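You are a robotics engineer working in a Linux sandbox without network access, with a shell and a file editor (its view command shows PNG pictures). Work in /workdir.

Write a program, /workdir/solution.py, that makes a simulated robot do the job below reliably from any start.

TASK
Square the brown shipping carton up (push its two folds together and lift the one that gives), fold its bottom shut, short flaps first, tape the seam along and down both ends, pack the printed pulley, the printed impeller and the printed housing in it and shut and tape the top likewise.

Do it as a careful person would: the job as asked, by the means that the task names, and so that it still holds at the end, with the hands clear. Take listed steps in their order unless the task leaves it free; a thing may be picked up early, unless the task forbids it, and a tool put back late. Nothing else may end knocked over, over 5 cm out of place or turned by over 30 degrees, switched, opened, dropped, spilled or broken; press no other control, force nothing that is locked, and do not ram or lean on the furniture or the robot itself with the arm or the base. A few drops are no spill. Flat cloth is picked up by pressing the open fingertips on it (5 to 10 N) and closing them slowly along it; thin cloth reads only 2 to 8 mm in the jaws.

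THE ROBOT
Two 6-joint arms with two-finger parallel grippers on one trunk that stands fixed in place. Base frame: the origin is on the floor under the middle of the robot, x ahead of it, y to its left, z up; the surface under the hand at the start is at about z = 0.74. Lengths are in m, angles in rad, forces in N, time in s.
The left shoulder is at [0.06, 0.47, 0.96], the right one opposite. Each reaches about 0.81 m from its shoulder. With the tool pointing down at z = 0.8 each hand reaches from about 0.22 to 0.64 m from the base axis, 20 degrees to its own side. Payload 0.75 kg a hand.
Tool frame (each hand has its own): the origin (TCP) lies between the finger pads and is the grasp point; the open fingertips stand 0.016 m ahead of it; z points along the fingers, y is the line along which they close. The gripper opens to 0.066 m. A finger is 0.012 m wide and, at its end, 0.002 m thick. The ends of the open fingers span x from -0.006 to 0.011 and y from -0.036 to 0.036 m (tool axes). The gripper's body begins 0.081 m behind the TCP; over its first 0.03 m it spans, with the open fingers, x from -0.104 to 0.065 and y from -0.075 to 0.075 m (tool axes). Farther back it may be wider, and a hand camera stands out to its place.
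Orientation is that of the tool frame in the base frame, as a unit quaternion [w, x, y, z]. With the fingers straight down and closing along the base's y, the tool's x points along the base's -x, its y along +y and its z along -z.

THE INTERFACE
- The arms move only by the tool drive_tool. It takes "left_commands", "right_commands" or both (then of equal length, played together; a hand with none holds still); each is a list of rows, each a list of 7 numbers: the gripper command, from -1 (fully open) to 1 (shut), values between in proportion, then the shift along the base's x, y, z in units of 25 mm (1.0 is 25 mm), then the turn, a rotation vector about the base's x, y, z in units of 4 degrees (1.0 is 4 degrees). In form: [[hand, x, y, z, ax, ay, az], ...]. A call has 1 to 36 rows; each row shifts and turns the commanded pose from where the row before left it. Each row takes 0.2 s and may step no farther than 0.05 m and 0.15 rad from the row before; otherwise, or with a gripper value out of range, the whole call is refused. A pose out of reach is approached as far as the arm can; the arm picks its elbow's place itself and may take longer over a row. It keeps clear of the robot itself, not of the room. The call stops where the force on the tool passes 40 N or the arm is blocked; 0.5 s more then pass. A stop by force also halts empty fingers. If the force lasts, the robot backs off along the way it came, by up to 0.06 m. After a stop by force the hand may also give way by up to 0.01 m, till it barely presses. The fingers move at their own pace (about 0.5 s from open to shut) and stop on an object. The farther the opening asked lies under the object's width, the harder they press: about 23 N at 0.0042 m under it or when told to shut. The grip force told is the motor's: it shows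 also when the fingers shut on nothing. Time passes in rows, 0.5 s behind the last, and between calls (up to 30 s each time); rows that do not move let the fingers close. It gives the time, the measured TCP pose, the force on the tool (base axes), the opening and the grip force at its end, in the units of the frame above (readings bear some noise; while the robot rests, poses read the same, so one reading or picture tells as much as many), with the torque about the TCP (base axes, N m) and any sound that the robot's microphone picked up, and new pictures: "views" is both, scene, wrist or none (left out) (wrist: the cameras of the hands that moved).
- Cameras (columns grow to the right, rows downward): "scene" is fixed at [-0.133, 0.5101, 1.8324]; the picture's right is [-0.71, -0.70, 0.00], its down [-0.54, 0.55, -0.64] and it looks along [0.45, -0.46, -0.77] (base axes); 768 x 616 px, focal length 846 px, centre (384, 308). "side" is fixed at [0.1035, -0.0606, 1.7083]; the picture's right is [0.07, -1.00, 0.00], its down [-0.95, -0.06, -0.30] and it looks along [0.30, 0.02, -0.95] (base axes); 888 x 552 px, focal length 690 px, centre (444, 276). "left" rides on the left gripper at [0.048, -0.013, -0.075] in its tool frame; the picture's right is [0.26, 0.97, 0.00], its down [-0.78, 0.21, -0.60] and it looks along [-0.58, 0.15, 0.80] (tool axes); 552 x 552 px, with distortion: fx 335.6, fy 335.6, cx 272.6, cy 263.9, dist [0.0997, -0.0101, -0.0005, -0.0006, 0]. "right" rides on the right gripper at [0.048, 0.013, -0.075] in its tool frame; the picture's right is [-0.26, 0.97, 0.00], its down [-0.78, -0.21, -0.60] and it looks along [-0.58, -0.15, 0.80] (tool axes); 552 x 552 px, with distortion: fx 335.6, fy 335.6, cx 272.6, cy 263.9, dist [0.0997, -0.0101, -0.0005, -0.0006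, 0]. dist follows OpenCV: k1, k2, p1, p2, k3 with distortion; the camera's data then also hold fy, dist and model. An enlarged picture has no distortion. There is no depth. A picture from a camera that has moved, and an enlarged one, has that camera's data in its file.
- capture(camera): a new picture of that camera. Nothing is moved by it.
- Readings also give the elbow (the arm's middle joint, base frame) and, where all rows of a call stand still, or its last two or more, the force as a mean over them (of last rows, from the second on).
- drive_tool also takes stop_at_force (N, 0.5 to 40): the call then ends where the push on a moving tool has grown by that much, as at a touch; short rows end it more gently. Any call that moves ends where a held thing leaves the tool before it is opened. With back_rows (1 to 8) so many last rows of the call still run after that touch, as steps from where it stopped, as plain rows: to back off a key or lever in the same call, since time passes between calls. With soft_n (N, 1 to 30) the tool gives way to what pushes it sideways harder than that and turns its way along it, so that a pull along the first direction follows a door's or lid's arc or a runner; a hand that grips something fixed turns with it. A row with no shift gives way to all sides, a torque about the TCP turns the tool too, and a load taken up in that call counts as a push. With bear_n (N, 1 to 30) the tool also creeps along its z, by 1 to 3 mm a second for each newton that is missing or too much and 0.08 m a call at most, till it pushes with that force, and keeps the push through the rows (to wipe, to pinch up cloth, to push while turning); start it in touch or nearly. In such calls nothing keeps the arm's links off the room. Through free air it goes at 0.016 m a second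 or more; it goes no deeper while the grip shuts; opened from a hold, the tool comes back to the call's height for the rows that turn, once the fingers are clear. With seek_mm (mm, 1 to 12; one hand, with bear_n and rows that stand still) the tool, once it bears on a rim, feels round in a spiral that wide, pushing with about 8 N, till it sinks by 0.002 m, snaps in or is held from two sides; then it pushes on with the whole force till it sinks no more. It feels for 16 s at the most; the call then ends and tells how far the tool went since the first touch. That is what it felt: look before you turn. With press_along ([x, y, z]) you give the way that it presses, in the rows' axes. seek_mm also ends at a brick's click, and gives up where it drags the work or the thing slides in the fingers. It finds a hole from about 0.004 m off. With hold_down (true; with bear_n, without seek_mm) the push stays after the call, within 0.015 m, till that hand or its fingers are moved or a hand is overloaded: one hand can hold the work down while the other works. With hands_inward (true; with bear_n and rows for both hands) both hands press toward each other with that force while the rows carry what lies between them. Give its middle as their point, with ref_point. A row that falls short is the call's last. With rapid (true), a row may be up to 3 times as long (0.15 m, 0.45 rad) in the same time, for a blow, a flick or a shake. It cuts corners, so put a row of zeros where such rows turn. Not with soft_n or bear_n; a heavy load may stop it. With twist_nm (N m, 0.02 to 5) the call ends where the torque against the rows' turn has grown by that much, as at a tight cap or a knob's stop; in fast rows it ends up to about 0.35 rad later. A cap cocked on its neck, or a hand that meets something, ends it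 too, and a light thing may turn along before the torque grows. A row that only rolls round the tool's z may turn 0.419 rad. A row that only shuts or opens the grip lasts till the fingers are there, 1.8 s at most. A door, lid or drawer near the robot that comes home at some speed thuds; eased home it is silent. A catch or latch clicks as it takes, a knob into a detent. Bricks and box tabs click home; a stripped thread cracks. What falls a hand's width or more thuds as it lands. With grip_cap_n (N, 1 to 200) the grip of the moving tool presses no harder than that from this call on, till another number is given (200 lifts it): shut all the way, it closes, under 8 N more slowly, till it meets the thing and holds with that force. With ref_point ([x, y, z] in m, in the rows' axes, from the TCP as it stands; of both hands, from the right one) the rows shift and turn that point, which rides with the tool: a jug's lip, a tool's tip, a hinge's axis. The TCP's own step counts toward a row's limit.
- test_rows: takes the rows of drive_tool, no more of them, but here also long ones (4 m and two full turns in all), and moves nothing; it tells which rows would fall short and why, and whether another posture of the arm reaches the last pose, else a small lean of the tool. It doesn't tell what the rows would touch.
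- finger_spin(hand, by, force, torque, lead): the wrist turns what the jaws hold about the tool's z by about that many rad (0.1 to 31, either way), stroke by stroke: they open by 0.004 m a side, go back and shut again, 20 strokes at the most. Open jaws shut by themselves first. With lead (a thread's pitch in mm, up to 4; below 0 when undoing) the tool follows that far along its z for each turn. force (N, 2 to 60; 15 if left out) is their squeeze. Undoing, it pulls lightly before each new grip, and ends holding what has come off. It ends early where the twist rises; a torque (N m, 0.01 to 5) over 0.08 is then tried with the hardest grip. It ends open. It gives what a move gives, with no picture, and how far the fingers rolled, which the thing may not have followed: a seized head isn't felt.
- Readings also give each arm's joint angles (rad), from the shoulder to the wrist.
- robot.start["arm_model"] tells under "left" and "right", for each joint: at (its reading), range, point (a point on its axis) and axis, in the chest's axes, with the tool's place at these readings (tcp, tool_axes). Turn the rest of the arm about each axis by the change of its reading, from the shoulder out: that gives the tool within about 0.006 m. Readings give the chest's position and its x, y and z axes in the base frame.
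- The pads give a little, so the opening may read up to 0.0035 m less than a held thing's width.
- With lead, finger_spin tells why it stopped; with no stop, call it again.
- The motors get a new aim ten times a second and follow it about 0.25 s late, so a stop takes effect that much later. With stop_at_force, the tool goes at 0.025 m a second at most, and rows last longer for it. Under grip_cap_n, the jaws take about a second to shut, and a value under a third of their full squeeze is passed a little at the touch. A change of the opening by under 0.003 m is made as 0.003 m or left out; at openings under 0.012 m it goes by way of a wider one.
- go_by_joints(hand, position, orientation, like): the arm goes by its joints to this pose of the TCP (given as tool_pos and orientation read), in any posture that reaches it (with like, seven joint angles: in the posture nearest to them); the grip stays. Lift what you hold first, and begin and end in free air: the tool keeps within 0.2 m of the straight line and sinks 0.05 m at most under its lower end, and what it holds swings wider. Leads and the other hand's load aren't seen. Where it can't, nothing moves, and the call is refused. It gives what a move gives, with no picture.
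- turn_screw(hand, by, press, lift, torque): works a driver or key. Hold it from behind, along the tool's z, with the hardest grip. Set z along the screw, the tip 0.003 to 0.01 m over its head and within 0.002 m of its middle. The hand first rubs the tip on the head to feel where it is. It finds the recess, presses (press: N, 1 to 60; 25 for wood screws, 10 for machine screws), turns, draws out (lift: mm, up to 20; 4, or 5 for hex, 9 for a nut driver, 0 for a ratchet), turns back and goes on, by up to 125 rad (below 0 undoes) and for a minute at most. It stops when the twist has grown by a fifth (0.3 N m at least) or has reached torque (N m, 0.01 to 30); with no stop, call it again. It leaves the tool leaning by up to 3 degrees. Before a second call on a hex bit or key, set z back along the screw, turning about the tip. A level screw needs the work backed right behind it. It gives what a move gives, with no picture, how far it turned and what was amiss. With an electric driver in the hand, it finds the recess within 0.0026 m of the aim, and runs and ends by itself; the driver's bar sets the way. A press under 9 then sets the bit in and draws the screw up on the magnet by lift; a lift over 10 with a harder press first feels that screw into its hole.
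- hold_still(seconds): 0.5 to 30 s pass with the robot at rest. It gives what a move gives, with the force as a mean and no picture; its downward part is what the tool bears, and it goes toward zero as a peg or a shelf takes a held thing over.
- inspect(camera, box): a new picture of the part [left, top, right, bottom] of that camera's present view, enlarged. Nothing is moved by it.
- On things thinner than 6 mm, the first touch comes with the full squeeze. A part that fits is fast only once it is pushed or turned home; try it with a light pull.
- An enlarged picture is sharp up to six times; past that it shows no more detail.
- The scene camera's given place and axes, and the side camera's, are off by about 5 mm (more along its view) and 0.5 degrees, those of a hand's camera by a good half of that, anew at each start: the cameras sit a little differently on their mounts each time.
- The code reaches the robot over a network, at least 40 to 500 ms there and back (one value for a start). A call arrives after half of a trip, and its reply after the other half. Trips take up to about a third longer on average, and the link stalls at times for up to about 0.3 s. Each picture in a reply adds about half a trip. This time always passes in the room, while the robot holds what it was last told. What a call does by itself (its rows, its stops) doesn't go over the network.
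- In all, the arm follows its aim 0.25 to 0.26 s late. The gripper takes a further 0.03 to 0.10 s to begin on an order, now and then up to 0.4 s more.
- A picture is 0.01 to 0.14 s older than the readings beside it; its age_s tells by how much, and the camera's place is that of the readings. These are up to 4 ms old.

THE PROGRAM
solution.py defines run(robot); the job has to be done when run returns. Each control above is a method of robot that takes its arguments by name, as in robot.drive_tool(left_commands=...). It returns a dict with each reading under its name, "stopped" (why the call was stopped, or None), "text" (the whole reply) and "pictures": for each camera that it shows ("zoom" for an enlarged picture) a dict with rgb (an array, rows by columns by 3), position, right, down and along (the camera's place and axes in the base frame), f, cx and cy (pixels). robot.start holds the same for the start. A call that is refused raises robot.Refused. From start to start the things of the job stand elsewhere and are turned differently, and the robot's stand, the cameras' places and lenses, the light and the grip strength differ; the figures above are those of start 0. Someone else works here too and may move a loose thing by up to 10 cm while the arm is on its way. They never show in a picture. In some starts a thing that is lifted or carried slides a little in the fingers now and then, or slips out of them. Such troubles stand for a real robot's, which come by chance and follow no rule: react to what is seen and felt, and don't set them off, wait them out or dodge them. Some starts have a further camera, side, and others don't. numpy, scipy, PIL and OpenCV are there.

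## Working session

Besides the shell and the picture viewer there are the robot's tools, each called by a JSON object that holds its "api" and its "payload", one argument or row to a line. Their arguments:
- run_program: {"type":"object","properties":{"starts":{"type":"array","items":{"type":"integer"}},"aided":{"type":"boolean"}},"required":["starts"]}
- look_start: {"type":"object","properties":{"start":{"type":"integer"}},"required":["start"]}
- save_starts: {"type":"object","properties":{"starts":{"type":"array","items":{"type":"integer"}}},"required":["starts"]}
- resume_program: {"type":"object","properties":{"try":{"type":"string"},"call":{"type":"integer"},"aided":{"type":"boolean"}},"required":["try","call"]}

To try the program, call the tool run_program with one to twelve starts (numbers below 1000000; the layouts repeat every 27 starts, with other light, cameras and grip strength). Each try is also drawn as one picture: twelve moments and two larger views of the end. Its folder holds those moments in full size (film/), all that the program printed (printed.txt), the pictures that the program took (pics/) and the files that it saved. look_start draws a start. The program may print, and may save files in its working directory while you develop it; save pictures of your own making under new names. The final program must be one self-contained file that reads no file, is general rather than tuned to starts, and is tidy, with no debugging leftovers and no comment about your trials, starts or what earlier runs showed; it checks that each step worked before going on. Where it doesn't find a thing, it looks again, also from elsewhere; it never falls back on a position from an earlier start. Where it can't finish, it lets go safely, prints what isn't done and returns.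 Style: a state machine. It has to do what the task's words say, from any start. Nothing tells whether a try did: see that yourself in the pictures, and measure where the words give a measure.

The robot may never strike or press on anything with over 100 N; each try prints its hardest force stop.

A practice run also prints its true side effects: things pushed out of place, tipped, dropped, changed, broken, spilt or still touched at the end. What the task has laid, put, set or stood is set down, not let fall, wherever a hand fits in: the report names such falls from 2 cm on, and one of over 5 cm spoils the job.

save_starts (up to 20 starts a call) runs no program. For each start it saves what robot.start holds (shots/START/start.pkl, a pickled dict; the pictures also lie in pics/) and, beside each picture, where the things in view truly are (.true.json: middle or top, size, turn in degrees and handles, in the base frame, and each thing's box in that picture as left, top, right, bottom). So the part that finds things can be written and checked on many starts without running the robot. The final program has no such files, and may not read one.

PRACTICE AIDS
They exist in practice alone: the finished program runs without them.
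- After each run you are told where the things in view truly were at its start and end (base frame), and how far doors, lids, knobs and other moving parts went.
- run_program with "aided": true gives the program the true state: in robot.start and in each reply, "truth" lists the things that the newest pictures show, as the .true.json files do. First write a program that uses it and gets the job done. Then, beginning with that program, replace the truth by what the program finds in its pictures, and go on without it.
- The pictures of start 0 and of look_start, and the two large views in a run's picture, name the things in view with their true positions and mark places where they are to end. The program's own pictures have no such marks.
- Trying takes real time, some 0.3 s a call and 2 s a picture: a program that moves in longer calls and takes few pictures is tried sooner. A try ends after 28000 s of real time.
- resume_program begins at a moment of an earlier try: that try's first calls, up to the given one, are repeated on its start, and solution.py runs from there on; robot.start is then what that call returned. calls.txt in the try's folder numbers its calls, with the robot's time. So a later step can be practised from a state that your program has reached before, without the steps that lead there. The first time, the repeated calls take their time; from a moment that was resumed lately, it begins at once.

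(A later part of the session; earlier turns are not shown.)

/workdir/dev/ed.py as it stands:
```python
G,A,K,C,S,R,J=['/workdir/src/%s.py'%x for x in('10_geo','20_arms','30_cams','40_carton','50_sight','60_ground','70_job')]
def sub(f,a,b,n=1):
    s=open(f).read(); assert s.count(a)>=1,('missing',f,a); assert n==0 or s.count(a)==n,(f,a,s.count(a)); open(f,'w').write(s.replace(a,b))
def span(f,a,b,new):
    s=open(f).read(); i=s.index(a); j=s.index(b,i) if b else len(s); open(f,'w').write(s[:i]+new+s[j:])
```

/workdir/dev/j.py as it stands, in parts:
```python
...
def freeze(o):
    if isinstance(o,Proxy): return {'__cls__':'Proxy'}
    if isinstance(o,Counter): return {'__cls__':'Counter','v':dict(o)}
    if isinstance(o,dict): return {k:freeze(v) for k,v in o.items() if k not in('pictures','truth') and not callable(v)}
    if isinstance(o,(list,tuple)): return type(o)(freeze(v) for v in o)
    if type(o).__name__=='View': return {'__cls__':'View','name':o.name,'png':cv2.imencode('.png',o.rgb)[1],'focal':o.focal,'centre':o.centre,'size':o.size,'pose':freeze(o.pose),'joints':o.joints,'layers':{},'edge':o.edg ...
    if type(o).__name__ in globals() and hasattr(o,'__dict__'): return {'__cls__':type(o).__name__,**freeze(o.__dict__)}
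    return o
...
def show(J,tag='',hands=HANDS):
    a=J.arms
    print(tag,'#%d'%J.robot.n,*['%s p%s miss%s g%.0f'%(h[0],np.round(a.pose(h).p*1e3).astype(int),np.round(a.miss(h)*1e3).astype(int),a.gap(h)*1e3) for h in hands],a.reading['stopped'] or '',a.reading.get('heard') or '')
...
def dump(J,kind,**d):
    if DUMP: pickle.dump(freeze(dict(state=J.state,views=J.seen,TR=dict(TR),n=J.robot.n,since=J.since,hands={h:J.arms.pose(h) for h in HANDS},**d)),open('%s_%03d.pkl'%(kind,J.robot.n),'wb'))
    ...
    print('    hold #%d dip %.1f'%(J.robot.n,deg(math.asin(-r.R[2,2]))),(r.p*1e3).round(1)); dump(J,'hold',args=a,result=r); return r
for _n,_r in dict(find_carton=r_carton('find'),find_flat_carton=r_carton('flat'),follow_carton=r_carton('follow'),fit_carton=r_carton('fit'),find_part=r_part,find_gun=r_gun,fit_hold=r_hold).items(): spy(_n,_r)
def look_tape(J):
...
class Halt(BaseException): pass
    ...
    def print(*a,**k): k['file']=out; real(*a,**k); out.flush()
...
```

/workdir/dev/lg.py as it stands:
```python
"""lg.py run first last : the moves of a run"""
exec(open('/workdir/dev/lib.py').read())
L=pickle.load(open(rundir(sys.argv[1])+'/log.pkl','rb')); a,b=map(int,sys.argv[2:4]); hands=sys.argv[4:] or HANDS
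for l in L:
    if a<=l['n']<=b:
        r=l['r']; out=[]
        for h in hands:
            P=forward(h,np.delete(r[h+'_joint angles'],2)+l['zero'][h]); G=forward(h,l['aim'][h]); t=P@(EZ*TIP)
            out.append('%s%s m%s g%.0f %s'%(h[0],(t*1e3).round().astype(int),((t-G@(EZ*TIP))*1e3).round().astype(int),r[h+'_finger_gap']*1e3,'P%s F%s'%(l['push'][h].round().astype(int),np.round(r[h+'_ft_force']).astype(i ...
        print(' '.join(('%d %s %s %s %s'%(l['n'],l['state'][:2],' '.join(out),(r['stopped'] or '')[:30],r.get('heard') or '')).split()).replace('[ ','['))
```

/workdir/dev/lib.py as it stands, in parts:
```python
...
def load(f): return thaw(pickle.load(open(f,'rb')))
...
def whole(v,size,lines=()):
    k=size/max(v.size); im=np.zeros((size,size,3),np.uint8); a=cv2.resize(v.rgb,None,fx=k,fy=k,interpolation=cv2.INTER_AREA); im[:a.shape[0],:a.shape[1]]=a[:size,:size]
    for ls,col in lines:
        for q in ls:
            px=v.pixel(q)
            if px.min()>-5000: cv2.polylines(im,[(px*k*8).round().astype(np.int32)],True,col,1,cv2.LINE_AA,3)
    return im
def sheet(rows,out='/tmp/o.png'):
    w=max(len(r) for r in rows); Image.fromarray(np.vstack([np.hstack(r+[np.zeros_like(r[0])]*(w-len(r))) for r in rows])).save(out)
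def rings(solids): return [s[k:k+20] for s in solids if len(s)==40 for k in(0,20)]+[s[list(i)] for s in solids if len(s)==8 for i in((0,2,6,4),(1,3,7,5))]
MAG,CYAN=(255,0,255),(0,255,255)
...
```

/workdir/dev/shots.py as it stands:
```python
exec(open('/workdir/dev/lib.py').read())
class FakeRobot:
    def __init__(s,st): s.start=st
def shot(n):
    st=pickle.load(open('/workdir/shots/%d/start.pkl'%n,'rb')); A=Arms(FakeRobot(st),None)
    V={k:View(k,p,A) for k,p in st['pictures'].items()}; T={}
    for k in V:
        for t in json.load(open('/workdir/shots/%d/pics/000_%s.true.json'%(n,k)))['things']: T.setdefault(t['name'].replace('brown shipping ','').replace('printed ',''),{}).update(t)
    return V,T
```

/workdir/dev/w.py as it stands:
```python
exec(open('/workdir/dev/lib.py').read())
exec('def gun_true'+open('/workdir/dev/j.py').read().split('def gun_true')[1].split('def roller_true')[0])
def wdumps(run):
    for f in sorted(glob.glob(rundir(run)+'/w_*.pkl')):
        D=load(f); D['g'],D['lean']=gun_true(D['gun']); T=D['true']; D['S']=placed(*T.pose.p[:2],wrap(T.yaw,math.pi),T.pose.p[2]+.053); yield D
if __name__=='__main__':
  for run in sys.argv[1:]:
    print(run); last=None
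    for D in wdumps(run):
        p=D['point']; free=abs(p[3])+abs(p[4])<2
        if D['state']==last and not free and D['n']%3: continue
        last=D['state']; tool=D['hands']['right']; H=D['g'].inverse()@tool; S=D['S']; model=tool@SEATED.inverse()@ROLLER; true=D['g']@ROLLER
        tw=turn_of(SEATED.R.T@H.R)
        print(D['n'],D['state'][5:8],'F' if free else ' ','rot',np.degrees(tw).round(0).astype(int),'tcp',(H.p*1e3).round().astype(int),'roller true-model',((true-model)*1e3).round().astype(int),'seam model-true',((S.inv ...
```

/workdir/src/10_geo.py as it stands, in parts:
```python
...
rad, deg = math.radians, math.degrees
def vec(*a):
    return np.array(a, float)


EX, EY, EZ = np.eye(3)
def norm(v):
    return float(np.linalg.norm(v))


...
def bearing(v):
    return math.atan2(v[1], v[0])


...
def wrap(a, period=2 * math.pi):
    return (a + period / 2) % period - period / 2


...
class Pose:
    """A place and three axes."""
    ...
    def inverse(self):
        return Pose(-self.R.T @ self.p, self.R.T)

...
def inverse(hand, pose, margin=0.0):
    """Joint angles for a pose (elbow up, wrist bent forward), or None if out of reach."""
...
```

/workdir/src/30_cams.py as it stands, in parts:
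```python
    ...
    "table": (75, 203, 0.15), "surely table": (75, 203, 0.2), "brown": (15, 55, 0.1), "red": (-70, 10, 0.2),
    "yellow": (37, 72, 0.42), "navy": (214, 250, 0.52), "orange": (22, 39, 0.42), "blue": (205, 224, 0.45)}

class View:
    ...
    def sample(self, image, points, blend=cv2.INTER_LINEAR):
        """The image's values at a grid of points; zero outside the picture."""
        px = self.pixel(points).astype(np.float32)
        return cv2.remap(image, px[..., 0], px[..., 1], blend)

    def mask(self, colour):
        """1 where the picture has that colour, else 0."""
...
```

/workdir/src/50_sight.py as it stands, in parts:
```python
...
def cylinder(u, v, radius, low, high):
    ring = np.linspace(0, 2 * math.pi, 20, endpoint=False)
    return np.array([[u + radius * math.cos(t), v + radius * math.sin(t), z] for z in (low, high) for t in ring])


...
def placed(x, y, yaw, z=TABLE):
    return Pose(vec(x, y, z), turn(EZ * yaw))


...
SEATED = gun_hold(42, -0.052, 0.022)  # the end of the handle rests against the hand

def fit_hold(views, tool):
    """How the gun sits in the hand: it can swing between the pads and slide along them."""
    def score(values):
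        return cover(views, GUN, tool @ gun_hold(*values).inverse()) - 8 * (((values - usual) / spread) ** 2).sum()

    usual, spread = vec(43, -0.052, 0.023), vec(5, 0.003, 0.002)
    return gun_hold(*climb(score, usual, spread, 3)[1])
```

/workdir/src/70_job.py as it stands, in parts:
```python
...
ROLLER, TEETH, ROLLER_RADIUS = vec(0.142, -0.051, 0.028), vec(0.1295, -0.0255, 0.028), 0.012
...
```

```bash
cd /workdir; export OMP_NUM_THREADS=1; python - <<'E'
import pickle,glob,json,numpy as np,os
for d in sorted(glob.glob('/workdir/runs/06[479]*')):
    n=int(d.split('start')[1]); T={}
    for f in glob.glob('/workdir/shots/%d/pics/*.true.json'%(n%27)):
        j=json.load(open(f)); 
        for t in (j if isinstance(j,list) else j.get('things',[])): T[t['name'].replace('brown shipping ','').replace('printed ','')]=t
    D=pickle.load(open(sorted(glob.glob(d+'/cflat_*.pkl'))[0],'rb'))
    print(d[-8:],*['%s %d'%(k,np.linalg.norm(np.subtract(t['centre'],T[k]['centre']))*1e3) for k,t in D['TR'].items() if k in T and 'centre' in t and 'centre' in T[k] and not k.startswith('carton ') and np.linalg.norm(np.subtract(t['centre'],T[k]['centre']))>.003],len(T),end=' | ')
E
ls runs/069_start164; grep -il -E "moved|slip|slid" runs/069*/*.txt runs/069*/*.json 2>/dev/null | head
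```

```text
start114 16 | start117 leaflet 758 16 | start121 16 | start125 15 | start130 16 | start132 16 | start136 16 | start138 15 | start141 16 | start142 leaflet 721 16 | start157 16 | start159 16 | start162 15 | start164 15 | start166 16 | start167 leaflet 772 16 | start170 leaflet 721 16 | start172 16 | calls.txt
cfind_036.pkl
cfind_101.pkl
cfind_117.pkl
cfind_148.pkl
cfind_167.pkl
cfind_185.pkl
cfind_199.pkl
cfind_415.pkl
cfind_434.pkl
cfind_451.pkl
cfind_478.pkl
cfind_506.pkl
cfind_534.pkl
cfind_548.pkl
cfind_566.pkl
cfind_580.pkl
cfind_740.pkl
cfit_221.pkl
cfit_601.pkl
cflat_031.pkl
cfollow_104.pkl
cfollow_120.pkl
cfollow_152.pkl
cfollow_170.pkl
cfollow_188.pkl
cfollow_202.pkl
cfollow_419.pkl
cfollow_437.pkl
cfollow_465.pkl
cfollow_492.pkl
cfollow_520.pkl
cfollow_537.pkl
cfollow_551.pkl
cfollow_569.pkl
cfollow_583.pkl
ck_011_survey.pkl
ck_031_choose.pkl
ck_036_clear.pkl
ck_096_choose.pkl
ck_101_lay.pkl
ck_112_choose.pkl
ck_117_square_up.pkl
ck_143_choose.pkl
ck_148_roll.pkl
ck_162_choose.pkl
ck_167_fold_short.pkl
ck_180_choose.pkl
ck_185_turn.pkl
ck_194_choose.pkl
ck_199_fold_long.pkl
ck_221_take_gun.pkl
ck_240_tape_far_wall.pkl
ck_261_tape_seam.pkl
ck_306_tape_near_wall.pkl
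ck_390_cut.pkl
ck_400_return_gun.pkl
ck_410_choose.pkl
ck_415_roll.pkl
ck_429_choose.pkl
ck_434_spread.pkl
ck_446_choose.pkl
ck_451_pack.pkl
ck_473_choose.pkl
ck_478_pack.pkl
ck_501_choose.pkl
ck_506_pack.pkl
ck_529_choose.pkl
ck_534_turn.pkl
ck_543_choose.pkl
ck_548_fold_short.pkl
ck_561_choose.pkl
ck_566_turn.pkl
ck_575_choose.pkl
ck_580_fold_long.pkl
ck_601_take_gun.pkl
ck_621_tape_far_wall.pkl
ck_642_tape_seam.pkl
ck_687_tape_near_wall.pkl
ck_715_cut.pkl
ck_725_return_gun.pkl
ck_735_choose.pkl
ck_740_finish.pkl
film
film.png
gun_031.pkl
gun_225.pkl
gun_410.pkl
gun_605.pkl
gun_735.pkl
log.pkl
log.txt
phousing_031.pkl
phousing_081.pkl
phousing_096.pkl
phousing_511.pkl
phousing_529.pkl
pics
pimpeller_031.pkl
pimpeller_061.pkl
pimpeller_076.pkl
pimpeller_483.pkl
pimpeller_501.pkl
ppulley_031.pkl
ppulley_041.pkl
ppulley_056.pkl
ppulley_456.pkl
ppulley_473.pkl
printed.txt
solution.py
w_243.pkl
w_246.pkl
w_251.pkl
w_257.pkl
w_261.pkl
w_265.pkl
w_268.pkl
w_273.pkl
w_284.pkl
w_289.pkl
w_294.pkl
w_299.pkl
w_303.pkl
w_306.pkl
w_309.pkl
w_312.pkl
w_317.pkl
w_320.pkl
w_323.pkl
w_326.pkl
w_331.pkl
w_334.pkl
w_337.pkl
w_340.pkl
w_345.pkl
w_348.pkl
w_351.pkl
w_354.pkl
w_359.pkl
w_362.pkl
w_365.pkl
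w_368.pkl
w_373.pkl
w_376.pkl
w_379.pkl
w_382.pkl
w_387.pkl
w_390.pkl
w_624.pkl
w_627.pkl
w_632.pkl
w_638.pkl
w_642.pkl
w_646.pkl
w_649.pkl
w_654.pkl
w_665.pkl
w_670.pkl
w_675.pkl
w_680.pkl
w_684.pkl
w_687.pkl
w_690.pkl
w_693.pkl
w_698.pkl
w_701.pkl
w_704.pkl
w_707.pkl
w_712.pkl
w_715.pkl
```

```bash
cd /workdir; export OMP_NUM_THREADS=1; cat > /tmp/w3.py <<'E'
exec(open('/workdir/dev/w.py').read().rsplit('if __name__',1)[0])
rows=[]
for s in(162,166,170):
    Ds=[D for D in wdumps('069_start%d'%s) if len(D['views'])==2 and D['state']=='tape_seam'][:1]
    for D in Ds:
        g=D['hands']['right']@SEATED.inverse(); print(D['n'],D['point'])
        seam=[D['seam']@np.array([[-.05,0,0],[.11,0,0]])]; roller=rings([g@cylinder(*ROLLER[:2],.012,.003,.053)])
        rows.append([whole(v,500,[(roller,MAG),(seam,CYAN)] if v.name=='left' else []) for v in D['views']])
sheet(list(map(list,zip(*rows))))
E
python /tmp/w3.py
```

```text
263 (0.099, 0.026, 18, 0, 0)
261 (0.099, 0.026, 18, 0, 0)
258 (0.099, 0.026, 18, 0, 0)
```

View /tmp/o.png

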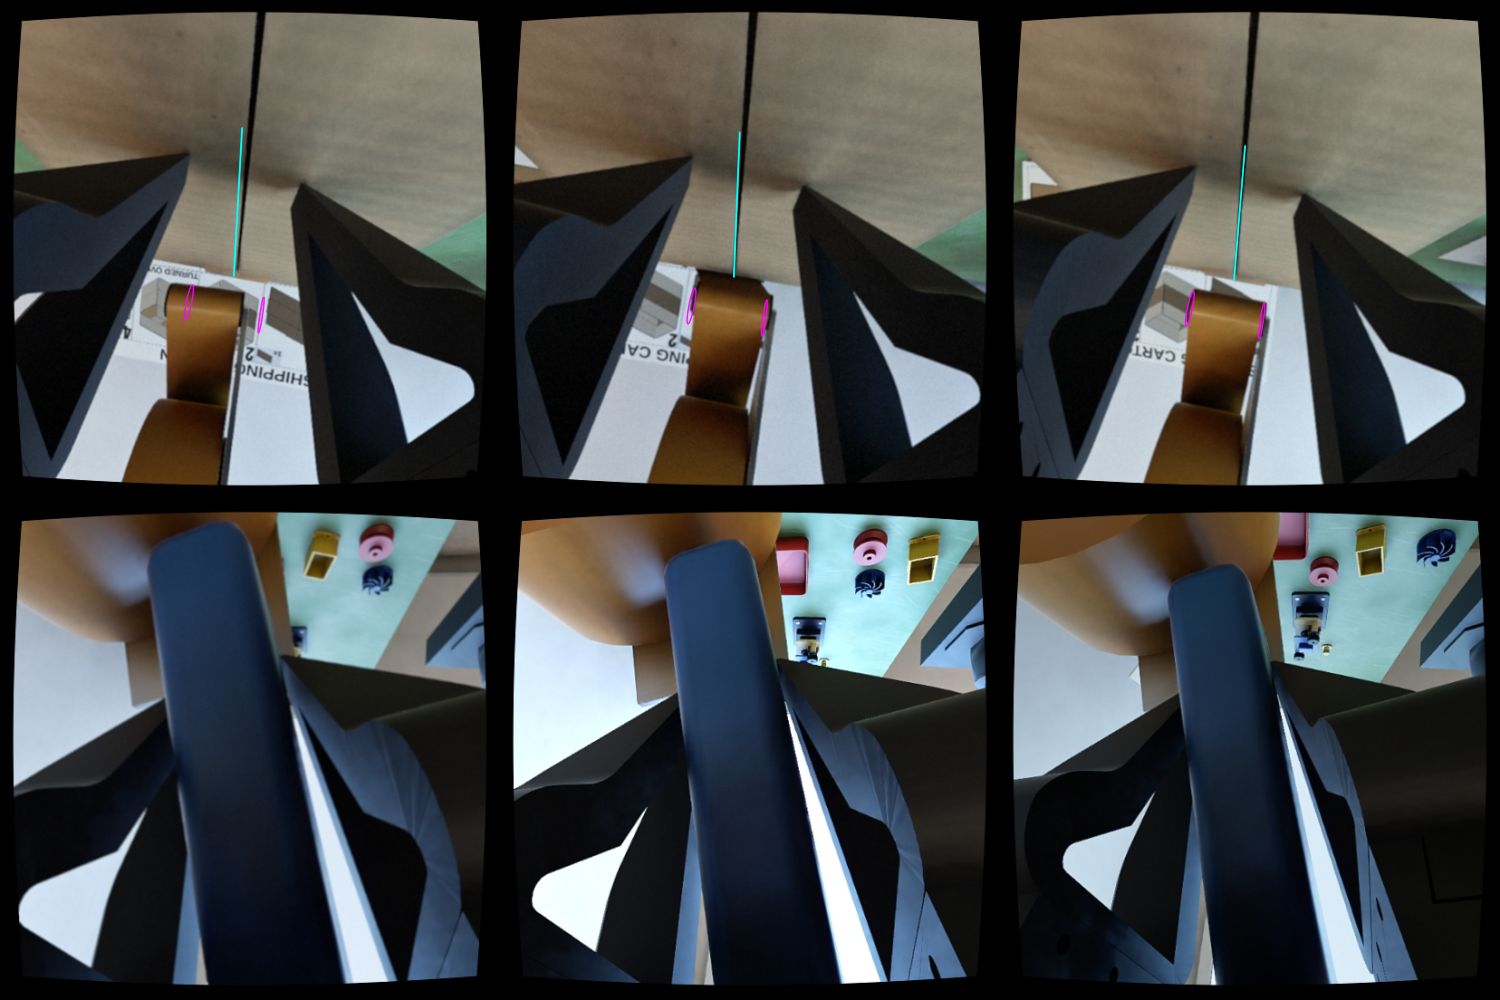

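```bash
cd /workdir; export OMP_NUM_THREADS=1; python dev/lg.py 069_start172 224 236 right | cut -c1-200; python - <<'E'
import pickle
L=pickle.load(open('/workdir/runs/069_start172/log.pkl','rb'))
import numpy as np
for l in L:
    k=[k for k in l['r'] if 'out of reach' in k]
    if k: print(l['n'],l['line'],k,l['r'][k[0]],np.degrees(l['aim']['right']).round(),np.degrees(l['zero']['right']).round(1),np.degrees(l['r']['right_joint angles']).round())
E
grep -n "" runs/069_start172/solution.py | sed -n '1835,1850p'
```

```text
224 ta r[471 -537 877] m[1 -2 -3] g66
225 ta r[469 -536 820] m[-2 -1 -1] g66
229 ta r[468 -535 789] m[-3 -1 -2] g50
230 ta r[470 -537 790] m[-1 -3 -1] g50
231 ta r[473 -535 792] m[2 -1 1] g50
232 ta r[473 -535 792] m[2 -1 1] g50
233 ta r[474 -535 792] m[0 0 0] g50
234 ta r[474 -535 793] m[1 0 1] g50
235 ta r[474 -535 793] m[1 0 1] g50
236 ta r[475 -535 793] m[2 0 2] g50
232 [1832, 1824, 426] ['right hand out of reach, approached as far as the arm can'] row 1 (row 1: joint 6 at its end (1 is at the shoulder); short by 0.007 m and 0.035 rad) [ -9.  27. 104.   1.  49. 171.] [ 1.7 -0.2 -0.3 -4.9  0.1 -5.6] [-11.  27.   0. 104.   6.  49. 175.]
281 [1832, 1824, 426] ['right hand out of reach, approached as far as the arm can'] row 1 (row 1: joint 6 at its end (1 is at the shoulder); short by 0.011 m and 0.017 rad) [ -9.  26. 104.   1.  49. 171.] [ 1.7 -0.2 -0.3 -4.9  0.1 -5.6] [-11.  27.   0. 105.   5.  49. 175.]
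349 [1832, 1824, 426] ['right hand out of reach, approached as far as the arm can'] row 1 (row 1: joint 6 at its end (1 is at the shoulder); short by 0.005 m and 0.017 rad) [ -9.  26. 104.   1.  49. 171.] [ 1.7 -0.2 -0.3 -4.9  0.1 -5.6] [-11.  27.   0. 105.   6.  49. 175.]
398 [1832, 1824, 426] ['right hand out of reach, approached as far as the arm can'] row 1 (row 1: joint 6 at its end (1 is at the shoulder); short by 0.01 m and 0.017 rad) [ -9.  27. 104.   1.  49. 171.] [ 1.7 -0.2 -0.3 -4.9  0.1 -5.6] [-11.  27.   0. 105.   6.  49. 175.]
465 [1832, 1824, 426] ['right hand out of reach, approached as far as the arm can'] row 1 (row 1: joint 6 at its end (1 is at the shoulder); short by 0.006 m and 0.035 rad) [ -9.  26. 104.   1.  49. 171.] [ 1.7 -0.2 -0.3 -4.9  0.1 -5.6] [-11.  27.   0. 104.   6.  50. 175.]
1835:        arms.shift({"right": EZ * 0.05}, step=0.02, rest=3, grip_cap_n=200)
1836:        self.check_hold("right")
1837:
1838:    def see_hold(self):
1839:        """Measures how the gun sits in the hand."""
1840:        arms = self.arms
1841:        self.check_hold("right")
1842:        self.hold = SEATED
1843:        arms.load["right"] = GUN_WEIGHT, self.hold.inverse() @ GUN_MIDDLE
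1844:        arms.contact["right"] = self.hold.inverse() @ ROLLER
1845:
1846:    def gun_tool(self, along, up, lean, push=(0, 0, 0), aside=0.0):
1847:        """The hand's pose for the roller so far along the seam and above it, while the roller pushes with that force.
1848:
1849:        The gun leans toward the robot by so many degrees, or by more where the arm is too short.
1850:        """
```

```bash
cd /workdir; export OMP_NUM_THREADS=1; cat > /tmp/w4.py <<'E'
exec(open('/workdir/dev/w.py').read().rsplit('if __name__',1)[0])
data=[]
for s in(162,164,166,167,170):
    for D in wdumps('069_start%d'%s):
        if len(D['views'])==2: D['s']=s; data.append(D)
pickle.dump(freeze(data),open('/tmp/left.pkl','wb'))
ims=[];tops=[]
for D in data:
    v=D['views'][0]; S=D['seam']; m=S.inverse()@(D['hands']['right']@SEATED.inverse()@ROLLER)
    y,z=np.meshgrid(np.linspace(.06,-.06,180),np.linspace(.05,-.03,120)); im=v.sample(v.rgb,S@np.stack([0*y+m[0]-.008,y+m[1],z+m[2]],-1))
    hsv=cv2.cvtColor(im.astype(np.float32),cv2.COLOR_RGB2HSV)[50:70,75:100].reshape(-1,3); print(D['s'],D['n'],np.percentile(hsv,[5,50,95],axis=0).T.round(2).tolist()) if len(ims)%2==0 else 0
    im[75,::4]=MAG; im[::4,54]=MAG; im[::4,126]=MAG
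    y,x=np.meshgrid(np.linspace(.03,-.03,180),np.linspace(.12,-.07,120)); t=v.sample(v.rgb,S@np.stack([x,y,0*x],-1))
    ims.append(np.vstack([im,t]))
sheet([ims[i:i+8] for i in range(0,len(ims),8)])
E
python /tmp/w4.py
```

```text
162 255 [[28.56, 34.74, 37.22], [0.65, 0.68, 0.76], [96.0, 139.0, 158.0]]
162 263 [[27.82, 34.0, 35.58], [0.55, 0.66, 0.77], [91.95, 137.0, 158.0]]
162 404 [[29.15, 31.81, 33.66], [0.54, 0.62, 0.66], [115.0, 136.0, 151.0]]
162 724 [[32.61, 35.68, 37.01], [0.67, 0.69, 0.72], [129.0, 153.0, 161.0]]
162 732 [[31.85, 34.29, 35.7], [0.56, 0.66, 0.73], [107.0, 130.0, 144.0]]
164 261 [[29.11, 31.89, 33.58], [0.51, 0.61, 0.65], [155.0, 185.0, 203.0]]
164 638 [[31.41, 34.48, 36.35], [0.65, 0.67, 0.7], [180.0, 200.0, 210.0]]
164 646 [[31.9, 33.6, 34.76], [0.54, 0.64, 0.69], [185.0, 202.0, 217.0]]
166 257 [[29.6, 32.0, 33.71], [0.63, 0.67, 0.73], [106.0, 128.0, 138.0]]
166 576 [[31.33, 33.47, 35.37], [0.67, 0.71, 0.78], [113.0, 136.0, 142.0]]
166 584 [[30.73, 33.37, 35.22], [0.66, 0.71, 0.79], [106.95, 127.0, 136.0]]
167 250 [[30.0, 32.86, 34.39], [0.6, 0.63, 0.69], [110.0, 132.0, 141.0]]
167 571 [[31.46, 34.9, 37.02], [0.65, 0.67, 0.74], [113.0, 144.0, 161.0]]
167 579 [[30.38, 34.14, 35.74], [0.6, 0.67, 0.76], [104.95, 132.0, 152.0]]
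170 254 [[31.33, 33.61, 35.73], [0.5, 0.63, 0.66], [142.0, 159.0, 178.05]]
170 572 [[31.76, 34.64, 36.83], [0.67, 0.7, 0.76], [111.0, 133.0, 151.0]]
170 580 [[31.76, 34.57, 36.52], [0.63, 0.69, 0.77], [107.0, 132.0, 144.0]]
```

View /tmp/o.png

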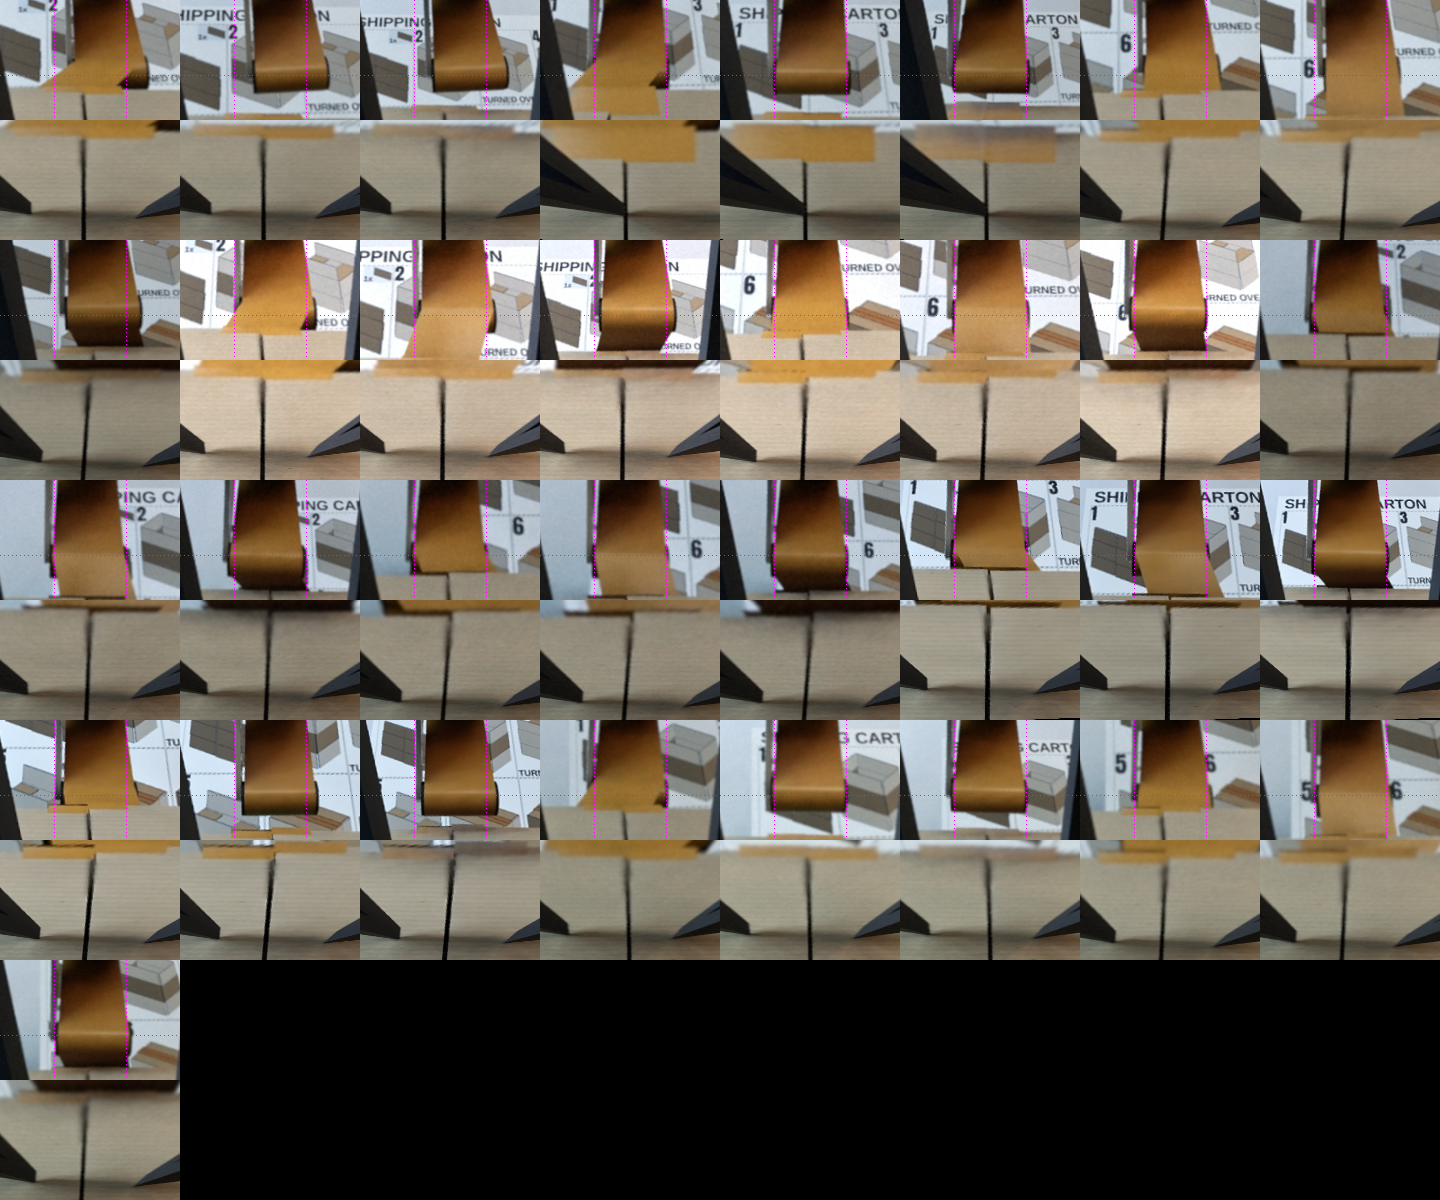

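```bash
cd /workdir; export OMP_NUM_THREADS=1; cat > dev/snd.py <<'E'
import pickle,glob,sys
for g in sys.argv[1:]:
  for d in sorted(glob.glob('/workdir/runs/%s*'%g)):
    L=pickle.load(open(d+'/log.pkl','rb')); out=''; last=None
    for l in L:
        st=l['state']; h=str(l['r'].get('heard') or '')
        if st.startswith(('tape','cut')):
            if st!=last: out+=('\n  ' if 'far' in st else ' |')
            on=max(abs(l['push']['right']))>2
            out+='S' if 'snap' in h and 'rip' not in h else 'X' if 'snap' in h else ('r' if on else 'R') if 'rip' in h else '.' if on else '_'
        elif h: out+=' [%s %d %s]'%(st,l['n'],h)
        last=st
    print(d[-12:],out)
E
python dev/snd.py 069 067_start1[35][7-9] 064_start1[12][157]
```

```text
069_start162 
  _rr...r_S |_..rr.............S....._________
  _rr.r.r_S |_rr.r......rrr.rr.rrr.r__ |_r...__rr.._ |..S_______
  _rr.r.r__ |_..r.r......r.rrr.r.r...__ |_X..r__....__....__....__....__....__....__.....S_....__.....__________
069_start164 
  _rr.r.r__ |_.r.r.......r.r.rr.rr.rr__ |_r...__....__....__....__rr.r__rr.r_ |.rS_______
  _rr.r.r__ |_..r.r......r.rrr.rrr.rr__ |_r...R_rr.._ |..S_______
069_start166 
  _rr.r..__ |_rr.r.....r.rr.rr.rrr.r__ |_r.r.__r.r._ |.S_______
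  _rr.r..__ |_r.r.r......r.rrr.rr.rrr__ |_r.r.__r..r_ |..S_______
069_start167 
  _rr.r..__ |_rr.r......rrr.rr.rrr.r__ |_r...__r..r_ |.S_______
  _rr.r.r_S |_r.r.r......r.rrr.rr.rrr__ |_r..r__.r..__..r.__.r..__....__....__.r..__r..r.X |X__S____
069_start170 
  _rr.r.r_S |_rr.r.......rrr.rr.rrr.r__ |_r...__rr.._ |r.S_______
  _rr.r..R_ |_..r.r......r.rrr.rr.rrr__ |_rr..__r..r_ |..S_______
069_start172 
067_start138 
  _rr.r.r_S |_rr.r.....r.rr.rr.rrr.r__ |_r...__r..r_ |.S_______
  _rr.r..__ |_rr.r......rr.rr.rrr.rr__ |_r...__.r..__.....__.....__.....__.....__.....__.....S_________
  _rr.r.r_S |_rr.r......rr.rrr.rrr.r__ |_r...__rr.r_ |.rS_______
067_start157 
  _rr.r..__ |_rr.r......rrr.rr.rrr.r__ |_r..r__r.r._ |..S_______
  _rr.r.r__ |_..r.r......r.rrr.rrr.rr__ |_r..r__r.r._ |.S_______
067_start159 
  _rr.r..__ |_r..rr.......rr.rrr.rr.r__ |_r..r__r.r._ |..S_______
064_start117 
  _r.r.r.__ |_rr......r...rrrrrrr__ |_r...__r.r._ |..S_______
  _r.r.r.__ |_r.r.......rr.rrrr.__ |_r...__r..r_ |..S_______
064_start121 
  _.rr.r.__ |_r.rr.....rrrrrrrr__ |_..r.__r..r_ |.S_______
  _rr.r..R_ |_.r.r......rrrr.rrr__ |_r..r__rr.._ |r.S_______
064_start125 
  _.rr.r.__ |_rr.......rrrr.rr.__ |_r..r__r..r_ |.S_______
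  _X.r.r.__ |_r.rr.....r.rrr.r.__ |_rr.r__r..r_ |..S_______
```

```bash
cd /workdir; export OMP_NUM_THREADS=1; cat > /tmp/e.py <<'E'
exec(open('/workdir/dev/ed.py').read())
sub(K,'''"yellow": (37, 72, 0.42), "navy": (214, 250, 0.52), "orange": (22, 39, 0.42), "blue": (205, 224, 0.45)}''',
'''"yellow": (37, 72, 0.42), "navy": (214, 250, 0.52), "orange": (22, 39, 0.42), "blue": (205, 224, 0.45),
    "tape": (18, 48, 0.45)}''')
span(S,"def fit_hold(",None,'''def find_seam(view, seam):
    """The seam's axes, moved onto the dark gap between the flaps if that shows."""
    along, across = np.meshgrid(np.linspace(-0.02, 0.08, 26), np.linspace(-0.016, 0.016, 65))
    light, fits = np.log(view.rgb.sum(-1).astype(np.float32) + 30), [(0.15, seam)]
    for yaw in np.radians(np.linspace(-3, 3, 25)):
        turned = seam @ placed(0, 0, yaw, 0)
        profile = view.sample(light, turned @ np.stack([along, across, 0 * along], -1)).mean(1)
        dark = np.convolve(np.minimum(profile[:-16], profile[16:]) - profile[8:-8], (0.3, 0.4, 0.3), "same")
        fits.append((dark.max(), turned + turned.R @ EY * across[8 + dark.argmax(), 0]))
    return max(fits, key=lambda fit: fit[0])[1]


def roller_offset(view, roller):
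    """How far along its y the tape on the gun's roller shows beside this pose; 0 if it does not show."""
    across, up = np.meshgrid(np.linspace(-0.08, 0.08, 161), np.linspace(0, 0.012, 7))
    seen = view.sample(view.mask("tape"), roller @ np.stack([0 * up - 0.008, across, up], -1)).mean(0)
    marks = np.convolve(seen, [-1] * 8 + [0] * 4 + [1] * 43 + [0] * 4 + [-1] * 8, "same")
    return float(across[0, marks > marks.max() - 1].mean()) if marks.max() > 32 else 0.0


''')
E
python /tmp/e.py; sed -i 's/,fit_hold=r_hold)/)/' dev/j.py; cat > /tmp/w5.py <<'E'
exec(open('/workdir/dev/w.py').read().rsplit('if __name__',1)[0])
R=pickle.load(open('/tmp/rows.pkl','rb')); res=[]; ph={}
for D in load('/tmp/left.pkl'):
    if D['point'][1]<.02: continue
    v=D['views'][0]; S=D['seam']; m=D['hands']['right']@SEATED.inverse()@ROLLER; N=find_seam(v,S); off=roller_offset(v,Pose(m,N.R)); T=D['S']
    lat=(N.inverse()@m)[1]+off; true=(T.inverse()@(D['g']@ROLLER))[1]; ye=[deg(wrap(bearing(X.R[:,0])-bearing(T.R[:,0]))) for X in(S,N)]
    res.append([((S.inverse()@m)[1]-true)*1e3,((S.inverse()@m)[1]+off-true)*1e3,(lat-true)*1e3,*ye]); print(D['s'],D['n'],np.round(res[-1],1),end=' | ')
    if D['state']=='tape_seam':
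        k=[r['k'] for r in R if r['s']==D['s'] and r['n']==D['n']][0]
        for r in R:
            if r['s']==D['s'] and r['k']==k and not r['free'] and r['n']>D['n']:
                x=r['p'][0]; name='near' if r['st']=='tape_near_wall' else 'seam%d'%((.1-x)/.07)
                ph.setdefault(name,{}).setdefault((D['s'],k),[]).append(r['lat']+1e3*((S.inverse()@(N@vec(x,0,0)))[1]-off)-7*(name=='near'))
print(); print(np.mean(res,0),np.std(res,0))
for n,d in ph.items(): a=np.array([np.mean(v[:4]) for v in d.values()]); print(n,a.round(),a.mean().round(1),a.std().round(1))
E
python /tmp/w5.py
```

```text
162 259 [12.7 -1.3 -3.9 -0.1  0.1] | 162 263 [12.6 -0.9 -3.3 -0.1  0.1] | 162 404 [ 0.5 -1.5 -3.6 -0.1  0.2] | 162 408 [-0.7 -1.7 -2.7 -0.1 -0.3] | 162 728 [ 3.5 -4.  -4.3  0.8  0.3] | 162 732 [ 4.5 -4.5 -4.7  0.8  0.1] | 164 261 [ 4.1 -0.9 -3.4  0.1  0.1] | 164 265 [ 5.4 -0.1 -2.6  0.1  0.1] | 164 642 [-0.9 -1.9 -3.3  0.6  0.3] | 164 646 [-2.5 -1.  -2.6  0.6  0.3] | 166 257 [-3.9 -2.4 -2.3  0.6  0.4] | 166 261 [-4.  -1.5 -1.6  0.6  0.1] | 166 580 [-3.7 -4.2 -2.8  1.4  0.4] | 166 584 [-3.7 -3.2 -2.5  1.4  0.4] | 167 250 [-2.3 -2.8 -3.2  0.  -0.2] | 167 254 [-2.1 -2.1 -2.6  0.   0. ] | 167 575 [ 1.9 -4.6 -2.8  1.   0. ] | 167 579 [ 1.5 -5.  -3.8  1.   0. ] | 170 254 [-3.1 -2.1 -3.3 -0.2  0.3] | 170 258 [-3.8 -3.3 -4.2 -0.2  0.3] | 170 576 [ 0.1 -2.4 -3.2  0.6  0.1] | 170 580 [ 0.4 -2.1 -3.6  0.6  0.4] | 
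[ 0.763 -2.419 -3.185  0.432  0.16 ] [4.727 1.334 0.707 0.504 0.18 ]
seam0 [ 2. -1.  1.  0.  0. -0.  2. -0.  2.  1.  3.] 0.8 1.0
seam1 [-0. -3.  2. -2.  0. -3. -0. -4.  2. -2.  1.] -0.8 2.0
seam2 [-1. -2.  0. -3.  0. -3.  1. -4.  1. -3.  0.] -1.1 1.7
near [ -9. -10. -11.  -8.  -9.  -7.  -6. -10.  -9.  -6.] -8.6 1.6
```

```bash
cd /workdir; export OMP_NUM_THREADS=1; grep -n -E "\b(ease|above|inverse|grips|roomiest|lookouts|JOINT_RANGE)\(?" src/*.py | grep -v "\.inverse()" | cut -c1-170; cat dev/dry.py
```

```text
src/10_geo.py:91:    def inverse(self):
src/10_geo.py:121:JOINT_RANGE = np.array([[-3.05, 3.05], [-1.81, 1.22], [0.035, 3.10], [-3.05, 3.05], [-1.83, 2.19], [-3.05, 3.05]])
src/10_geo.py:140:def inverse(hand, pose, margin=0.0):
src/10_geo.py:153:    inside = (q > JOINT_RANGE[:, 0] + margin).all() and (q < JOINT_RANGE[:, 1] - margin).all()
src/10_geo.py:157:def ease(hand, path):
src/10_geo.py:159:    track = [inverse(hand, pose) for pose in path]
src/10_geo.py:163:    return min((q - JOINT_RANGE[:, 0]).min(), (JOINT_RANGE[:, 1] - q).min(), q[:, 4].min() - 0.25, q[:, 2].min() / 2 - 0.25)
src/10_geo.py:166:def above(hand, pose, height):
src/10_geo.py:167:    """The pose raised by so much, or by as much of it as the arm reaches with ease."""
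src/10_geo.py:168:    return next((pose + EZ * h for h in np.linspace(height, 0, 9) if ease(hand, [pose + EZ * h]) > 0), pose)
src/20_arms.py:166:            way = np.clip(start + ts * (end - start) - np.sin(ts * math.pi) * arch, *JOINT_RANGE.T)
src/20_arms.py:188:        """The hands swing to places above their goals and come straight down."""
src/20_arms.py:189:        self.swing({hand: above(hand, goal, height) for hand, goal in goals.items()})
src/20_arms.py:193:        self.move({hand: above(hand, self.goal(hand), height) for hand in hands}, **options)
src/20_arms.py:200:        """The hands go down until they bear on something with these forces. Gives how far above their aims that is."""
src/20_arms.py:210:    def set_grip(self, grips, **options):
src/20_arms.py:211:        self.grip.update(grips)
src/20_arms.py:212:        self.play({hand: [self.aim[hand]] * 2 for hand in grips}, **options)
src/30_cams.py:150:        """The table's grain as seen from straight above, and where it is seen."""
src/30_cams.py:235:def lookouts(hand, target, cameras, distance=0.42):
src/30_cams.py:240:        if ease(hand, [pose]) > 0.1:
src/30_cams.py:241:            _, elbow, wrist = links(hand, inverse(hand, pose))
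src/60_ground.py:56:def grips(hand, part, any_line, dips, skew=0):
src/60_ground.py:60:    return [pose for pose in poses if ease(hand, [pose + EZ * 0.09, pose]) > 0.03]
src/60_ground.py:63:def roomiest(hand, poses, heights):
src/60_ground.py:67:        return 100 * room + 2 * min(ease(hand, [pose]), 0.2) - pose.R[2, 2] - 0.05 * abs(inverse(hand, pose)[5])
src/70_job.py:132:        poses = [pose for pose in poses if ease(hand, [pose]) > 0.1 and pose.p[1] * SIDE[hand] > 0.05]
src/70_job.py:134:            poses.sort(key=lambda pose: np.abs(inverse(hand, pose)[3:] - PARK[3:]).sum())
src/70_job.py:140:        """Pictures of the table from above, half by half."""
src/70_job.py:165:            self.lookout[hand] = lookouts(hand, vec(self.middle, 0, 0.82), cameras)
src/70_job.py:257:        return grips("left", *self.parts[name], [70])
src/70_job.py:272:        """Takes a part by the best of the grips that choices() gives. Gives the part's pose in the hand, or None."""
src/70_job.py:276:            grip = roomiest(hand, choices(), self.heights(name))
src/70_job.py:327:            parts = [part for part in parts if grips("left", part, False, [70]) and
src/70_job.py:328:                     ease(hand, [part @ self.hold + EZ * 0.08, part @ self.hold]) > 0.05]
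src/70_job.py:333:        put = roomiest(hand, [part @ self.hold for part in parts], heights)
src/70_job.py:348:                tries = (grips(hand, *self.parts[name], (90, 80, 70, 60, 50), skew) for skew in (0, 15, 30))
src/70_job.py:412:            return max(paths, key=lambda path: min(ease(hand, [path[0] + EZ * 0.06] + path), 0.2) - 0.02 * SIDE[hand] * path[0].R[1, 2])
src/70_job.py:420:        paths = next((plan for plan in plans() if min(map(ease, plan, plan.values())) > 0.1), None)
src/70_job.py:559:            if (margin := ease(hand, path)) > 0.02:
src/70_job.py:565:        self.alone(hand, above(hand, path[0], 0.04))
src/70_job.py:583:    def reach(self, steps, gap, rise, grips):
src/70_job.py:589:        arms.swing({hand: above(hand, pose, 0.11 - rise) for hand, pose in hover.items()})
src/70_job.py:592:        arms.grip.update(grips)
src/70_job.py:706:            if ease("right", [path[0] + EZ * 0.07, *path, path[-1] + EZ * 0.05]) > 0.06:
src/70_job.py:751:        """The hand's pose for the roller so far along the seam and above it, while the roller pushes with that force.
src/70_job.py:761:            if ease("right", [pose]) > -0.02:
"""Dry run: no physics. Finds exceptions, reach problems and hand-body collisions with the ground."""
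exec(open('/workdir/dev/shots.py').read())
import traceback
DENSE=np.concatenate([HAND_BODY,block((0,),(-.034,0,.034),(.016,-.02)),block((-.022,.022),(-.04,.04),(-.075,))])
def carton_gap(C,pts):
    Q=C.panels(); o,u,v=Q[:,0],Q[:,1]-Q[:,0],Q[:,3]-Q[:,0]; d=pts[:,None]-o
    a=np.clip((d*u).sum(-1)/(u*u).sum(-1),0,1); b=np.clip((d*v).sum(-1)/(v*v).sum(-1),0,1)
    return np.linalg.norm(d-a[...,None]*u-b[...,None]*v,axis=-1).min()
class Refused(Exception): pass
class Bot:
    Refused=Refused
    def __init__(s,st): s.start=st
class DryArms(Arms):
    t=0; worst=None; job=None
    def sync(s):
        r=s.reading=dict(s.reading); r['stopped']=None; r['heard']='rip snap'
        for h in HANDS:
            r[h+'_joint angles']=np.insert(s.aim[h]-s.zero[h],2,0).tolist()
            held=s.job.held.get(h)
            r[h+'_finger_gap']=np.mean(GAPS[held]) if held and s.grip[h]>.9 else (1-s.grip[h])/2*.066
    def anchor(s,h,q): s.aim[h]=q; s.sync(); s.t+=2
    swinging=False
    def swing(s,*a,**k):
        s.swinging=True
        try: Arms.swing(s,*a,**k)
        finally: s.swinging=False
    def play(s,tracks,push=None,rest=0,**o):
        n=max(len(t) for t in tracks.values()); s.t+=.2*(n+rest)+.8; J=s.job
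        for i in range(n):
            for h,t in tracks.items():
                q=t[min(i,len(t)-1)]; jump=np.abs(q-s.aim[h]).max(); s.aim[h]=q; P=forward(h,q)
                m=min((q-JOINT_RANGE[:,0]).min(),(JOINT_RANGE[:,1]-q).min()); pts=P@HAND_BODY
                rec=J.rec.setdefault(J.state+('2' if J.taped else ''),dict(lim=9,q5=9,jump=0,table=9,ground=9,hands=9,swing=9))
                if s.swinging and J.carton: rec['swing']=min(rec['swing'],carton_gap(J.expected or J.carton,np.concatenate([P@DENSE]+(solids_of(GUN,P@J.hold.inverse())+[P@J.hold.inverse()@ROLLER[None]] if J.held.get(h)=='gun' else []))))
                rec['lim']=min(rec['lim'],m); rec['q5']=min(rec['q5'],q[4]); rec['jump']=max(rec['jump'],jump)
                rec['table']=min(rec['table'],pts[np.abs(HAND_BODY[:,2])>.02,2].min()-TABLE)
                if J.ground is not None and P.p[2]<1.0: 
                    if J.held.get(h)=='gun': pts=np.concatenate([pts]+solids_of(GUN,P@J.hold.inverse())) if J.state not in('take_gun','return_gun') else pts
                    rec['ground']=min(rec['ground'],clearance(J.ground.heights,pts))
            a,b=(forward(h,s.aim[h])@HAND_BODY for h in HANDS); rec['hands']=min(rec['hands'],np.linalg.norm(a[:,None]-b,axis=-1).min())
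        s.sync()
EXTRA={}
class Dry(Job):
    def __init__(s,n):
        st=pickle.load(open('/workdir/shots/%d/start.pkl'%n,'rb')); Job.__init__(s,Bot(st)); s.arms=DryArms(s.robot,s.crowding); s.arms.job=s; s.V,s.T=shot(n); s.rec={}; s.trail=[]; s.state=None
    def pictures(s,hands=HANDS,fixed=True): s.arms.t+=.6*(len(hands)+2); return []
    def calibrate(s):
        for h in HANDS:
            s.arms.anchor(h,PARK); s.lookout[h]=lookouts(h,vec(s.middle,0,.82),[s.V[k].pose.p for k in s.fixed])
        s.edge=table_edge(list(s.V.values()))
        return 'survey'
    def see_carton(s):
        s.withdraw(); s.pictures(); c=s.expected or s.carton; s.carton=c.but(yaw=np.float64(c.yaw+.01),square=np.float64(c.square),flaps={k:np.float64(v) for k,v in c.flaps.items()}); s.expected=None
    def gun_tool(s,along,up,lean,push=(0,0,0),aside=0.):
        p=Job.gun_tool(s,along,up,lean,push,aside); R=s.seam.R.T@(p@s.hold.inverse()).R; e=deg(math.atan2(R[0,0],-R[2,0]))-lean
        if e>.5 and up<0: EXTRA[round(up*1e3)]=round(e)
        return p
    def confirm_carton(s): s.pictures()
    def is_inside(s,name):
        Job.is_inside(s,name); return True
def dry(n):
    global handle_is_at,find_gun,find_part,find_flat_carton,Ground,fit_carton,fit_hold
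    J=Dry(n); T=J.T; V=list(J.V.values()); g=T.get('blue tape gun')
    gun=placed(*g['centre'][:2],rad(g['yaw'])) if g else REAL['find_gun'](V) or placed(.45,-.5,0)
    c=T['carton']; yaw=rad(c['yaw']); flat=Carton('front',(0,0),yaw+math.pi,2); flat=flat.but(place=vec(*c['centre'])-flat.panels()[0].mean(0))
    parts={k:(placed(*T[k]['centre'][:2],rad(T[k]['yaw'])),k!='housing') for k in PARTS}
    find_gun=lambda *a: J.gun or gun; handle_is_at=lambda *a: True
    find_part=lambda v,name,*a: J.parts.get(name) or parts[name]
    find_flat_carton=lambda v: flat
    def Ground(v,edge,known):
        g=REAL['Ground'](V,edge,known); x=WORKTOP.xy[...,0]; g.heights=np.where(x<STAND_EDGE,STAND_TOP,np.where((x>.6)&(WORKTOP.xy[...,1]>-.4),g.heights,TABLE)); g.depth=max(g.depth,.55); return g
    fit_carton=lambda v,c,*a:(0,c)
    fit_hold=lambda v,t:gun_hold(43)
    for name in [k for k in vars(Job) if k in 'calibrate survey choose clear lay square_up roll turn fold_short spread pack fold_long take_gun tape_far_wall tape_seam tape_near_wall cut return_gun finish'.split()]:
        def wrapped(f=getattr(J,name),name=name):
            J.state=name
            if name!='choose': J.trail.append(name)
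            return f()
        setattr(J,name,wrapped)
    print('--',n,end=' ')
    try: J.run()
    except Exception: traceback.print_exc(file=sys.stdout)
    if J.ground: print(EXTRA and 'extra lean %s'%dict(EXTRA) or '',end=' '); EXTRA.clear()
    if J.ground: print('t=%.0f'%J.arms.t,'mid %.3f shelf %.2f edge %.2f depth %.2f'%(J.middle,J.shelf,J.edge,J.ground.depth),' '.join(t for t in J.trail[2:] if not t.startswith('tape_')).replace('square_up roll fold_short turn fold_long take_gun cut return_gun roll spread','..').replace('turn fold_short turn fold_long take_gun cut return_gun finish','..'))
    for k,r in J.rec.items():
        bad={x:round(float(y),3) for x,y in r.items() if {'lim':y<.03,'q5':y<.3,'jump':y>.45,'table':y<.003 and k!='square_up','ground':y<.012,'hands':y<.015 and k[:9]!='fold_long','swing':y<.025}[x]}
        if bad: print('  ',k,bad)
    return J
REAL={k:globals()[k] for k in('find_gun','Ground')}
if __name__=='__main__':
    for n in map(int,sys.argv[1:]): dry(n)
```

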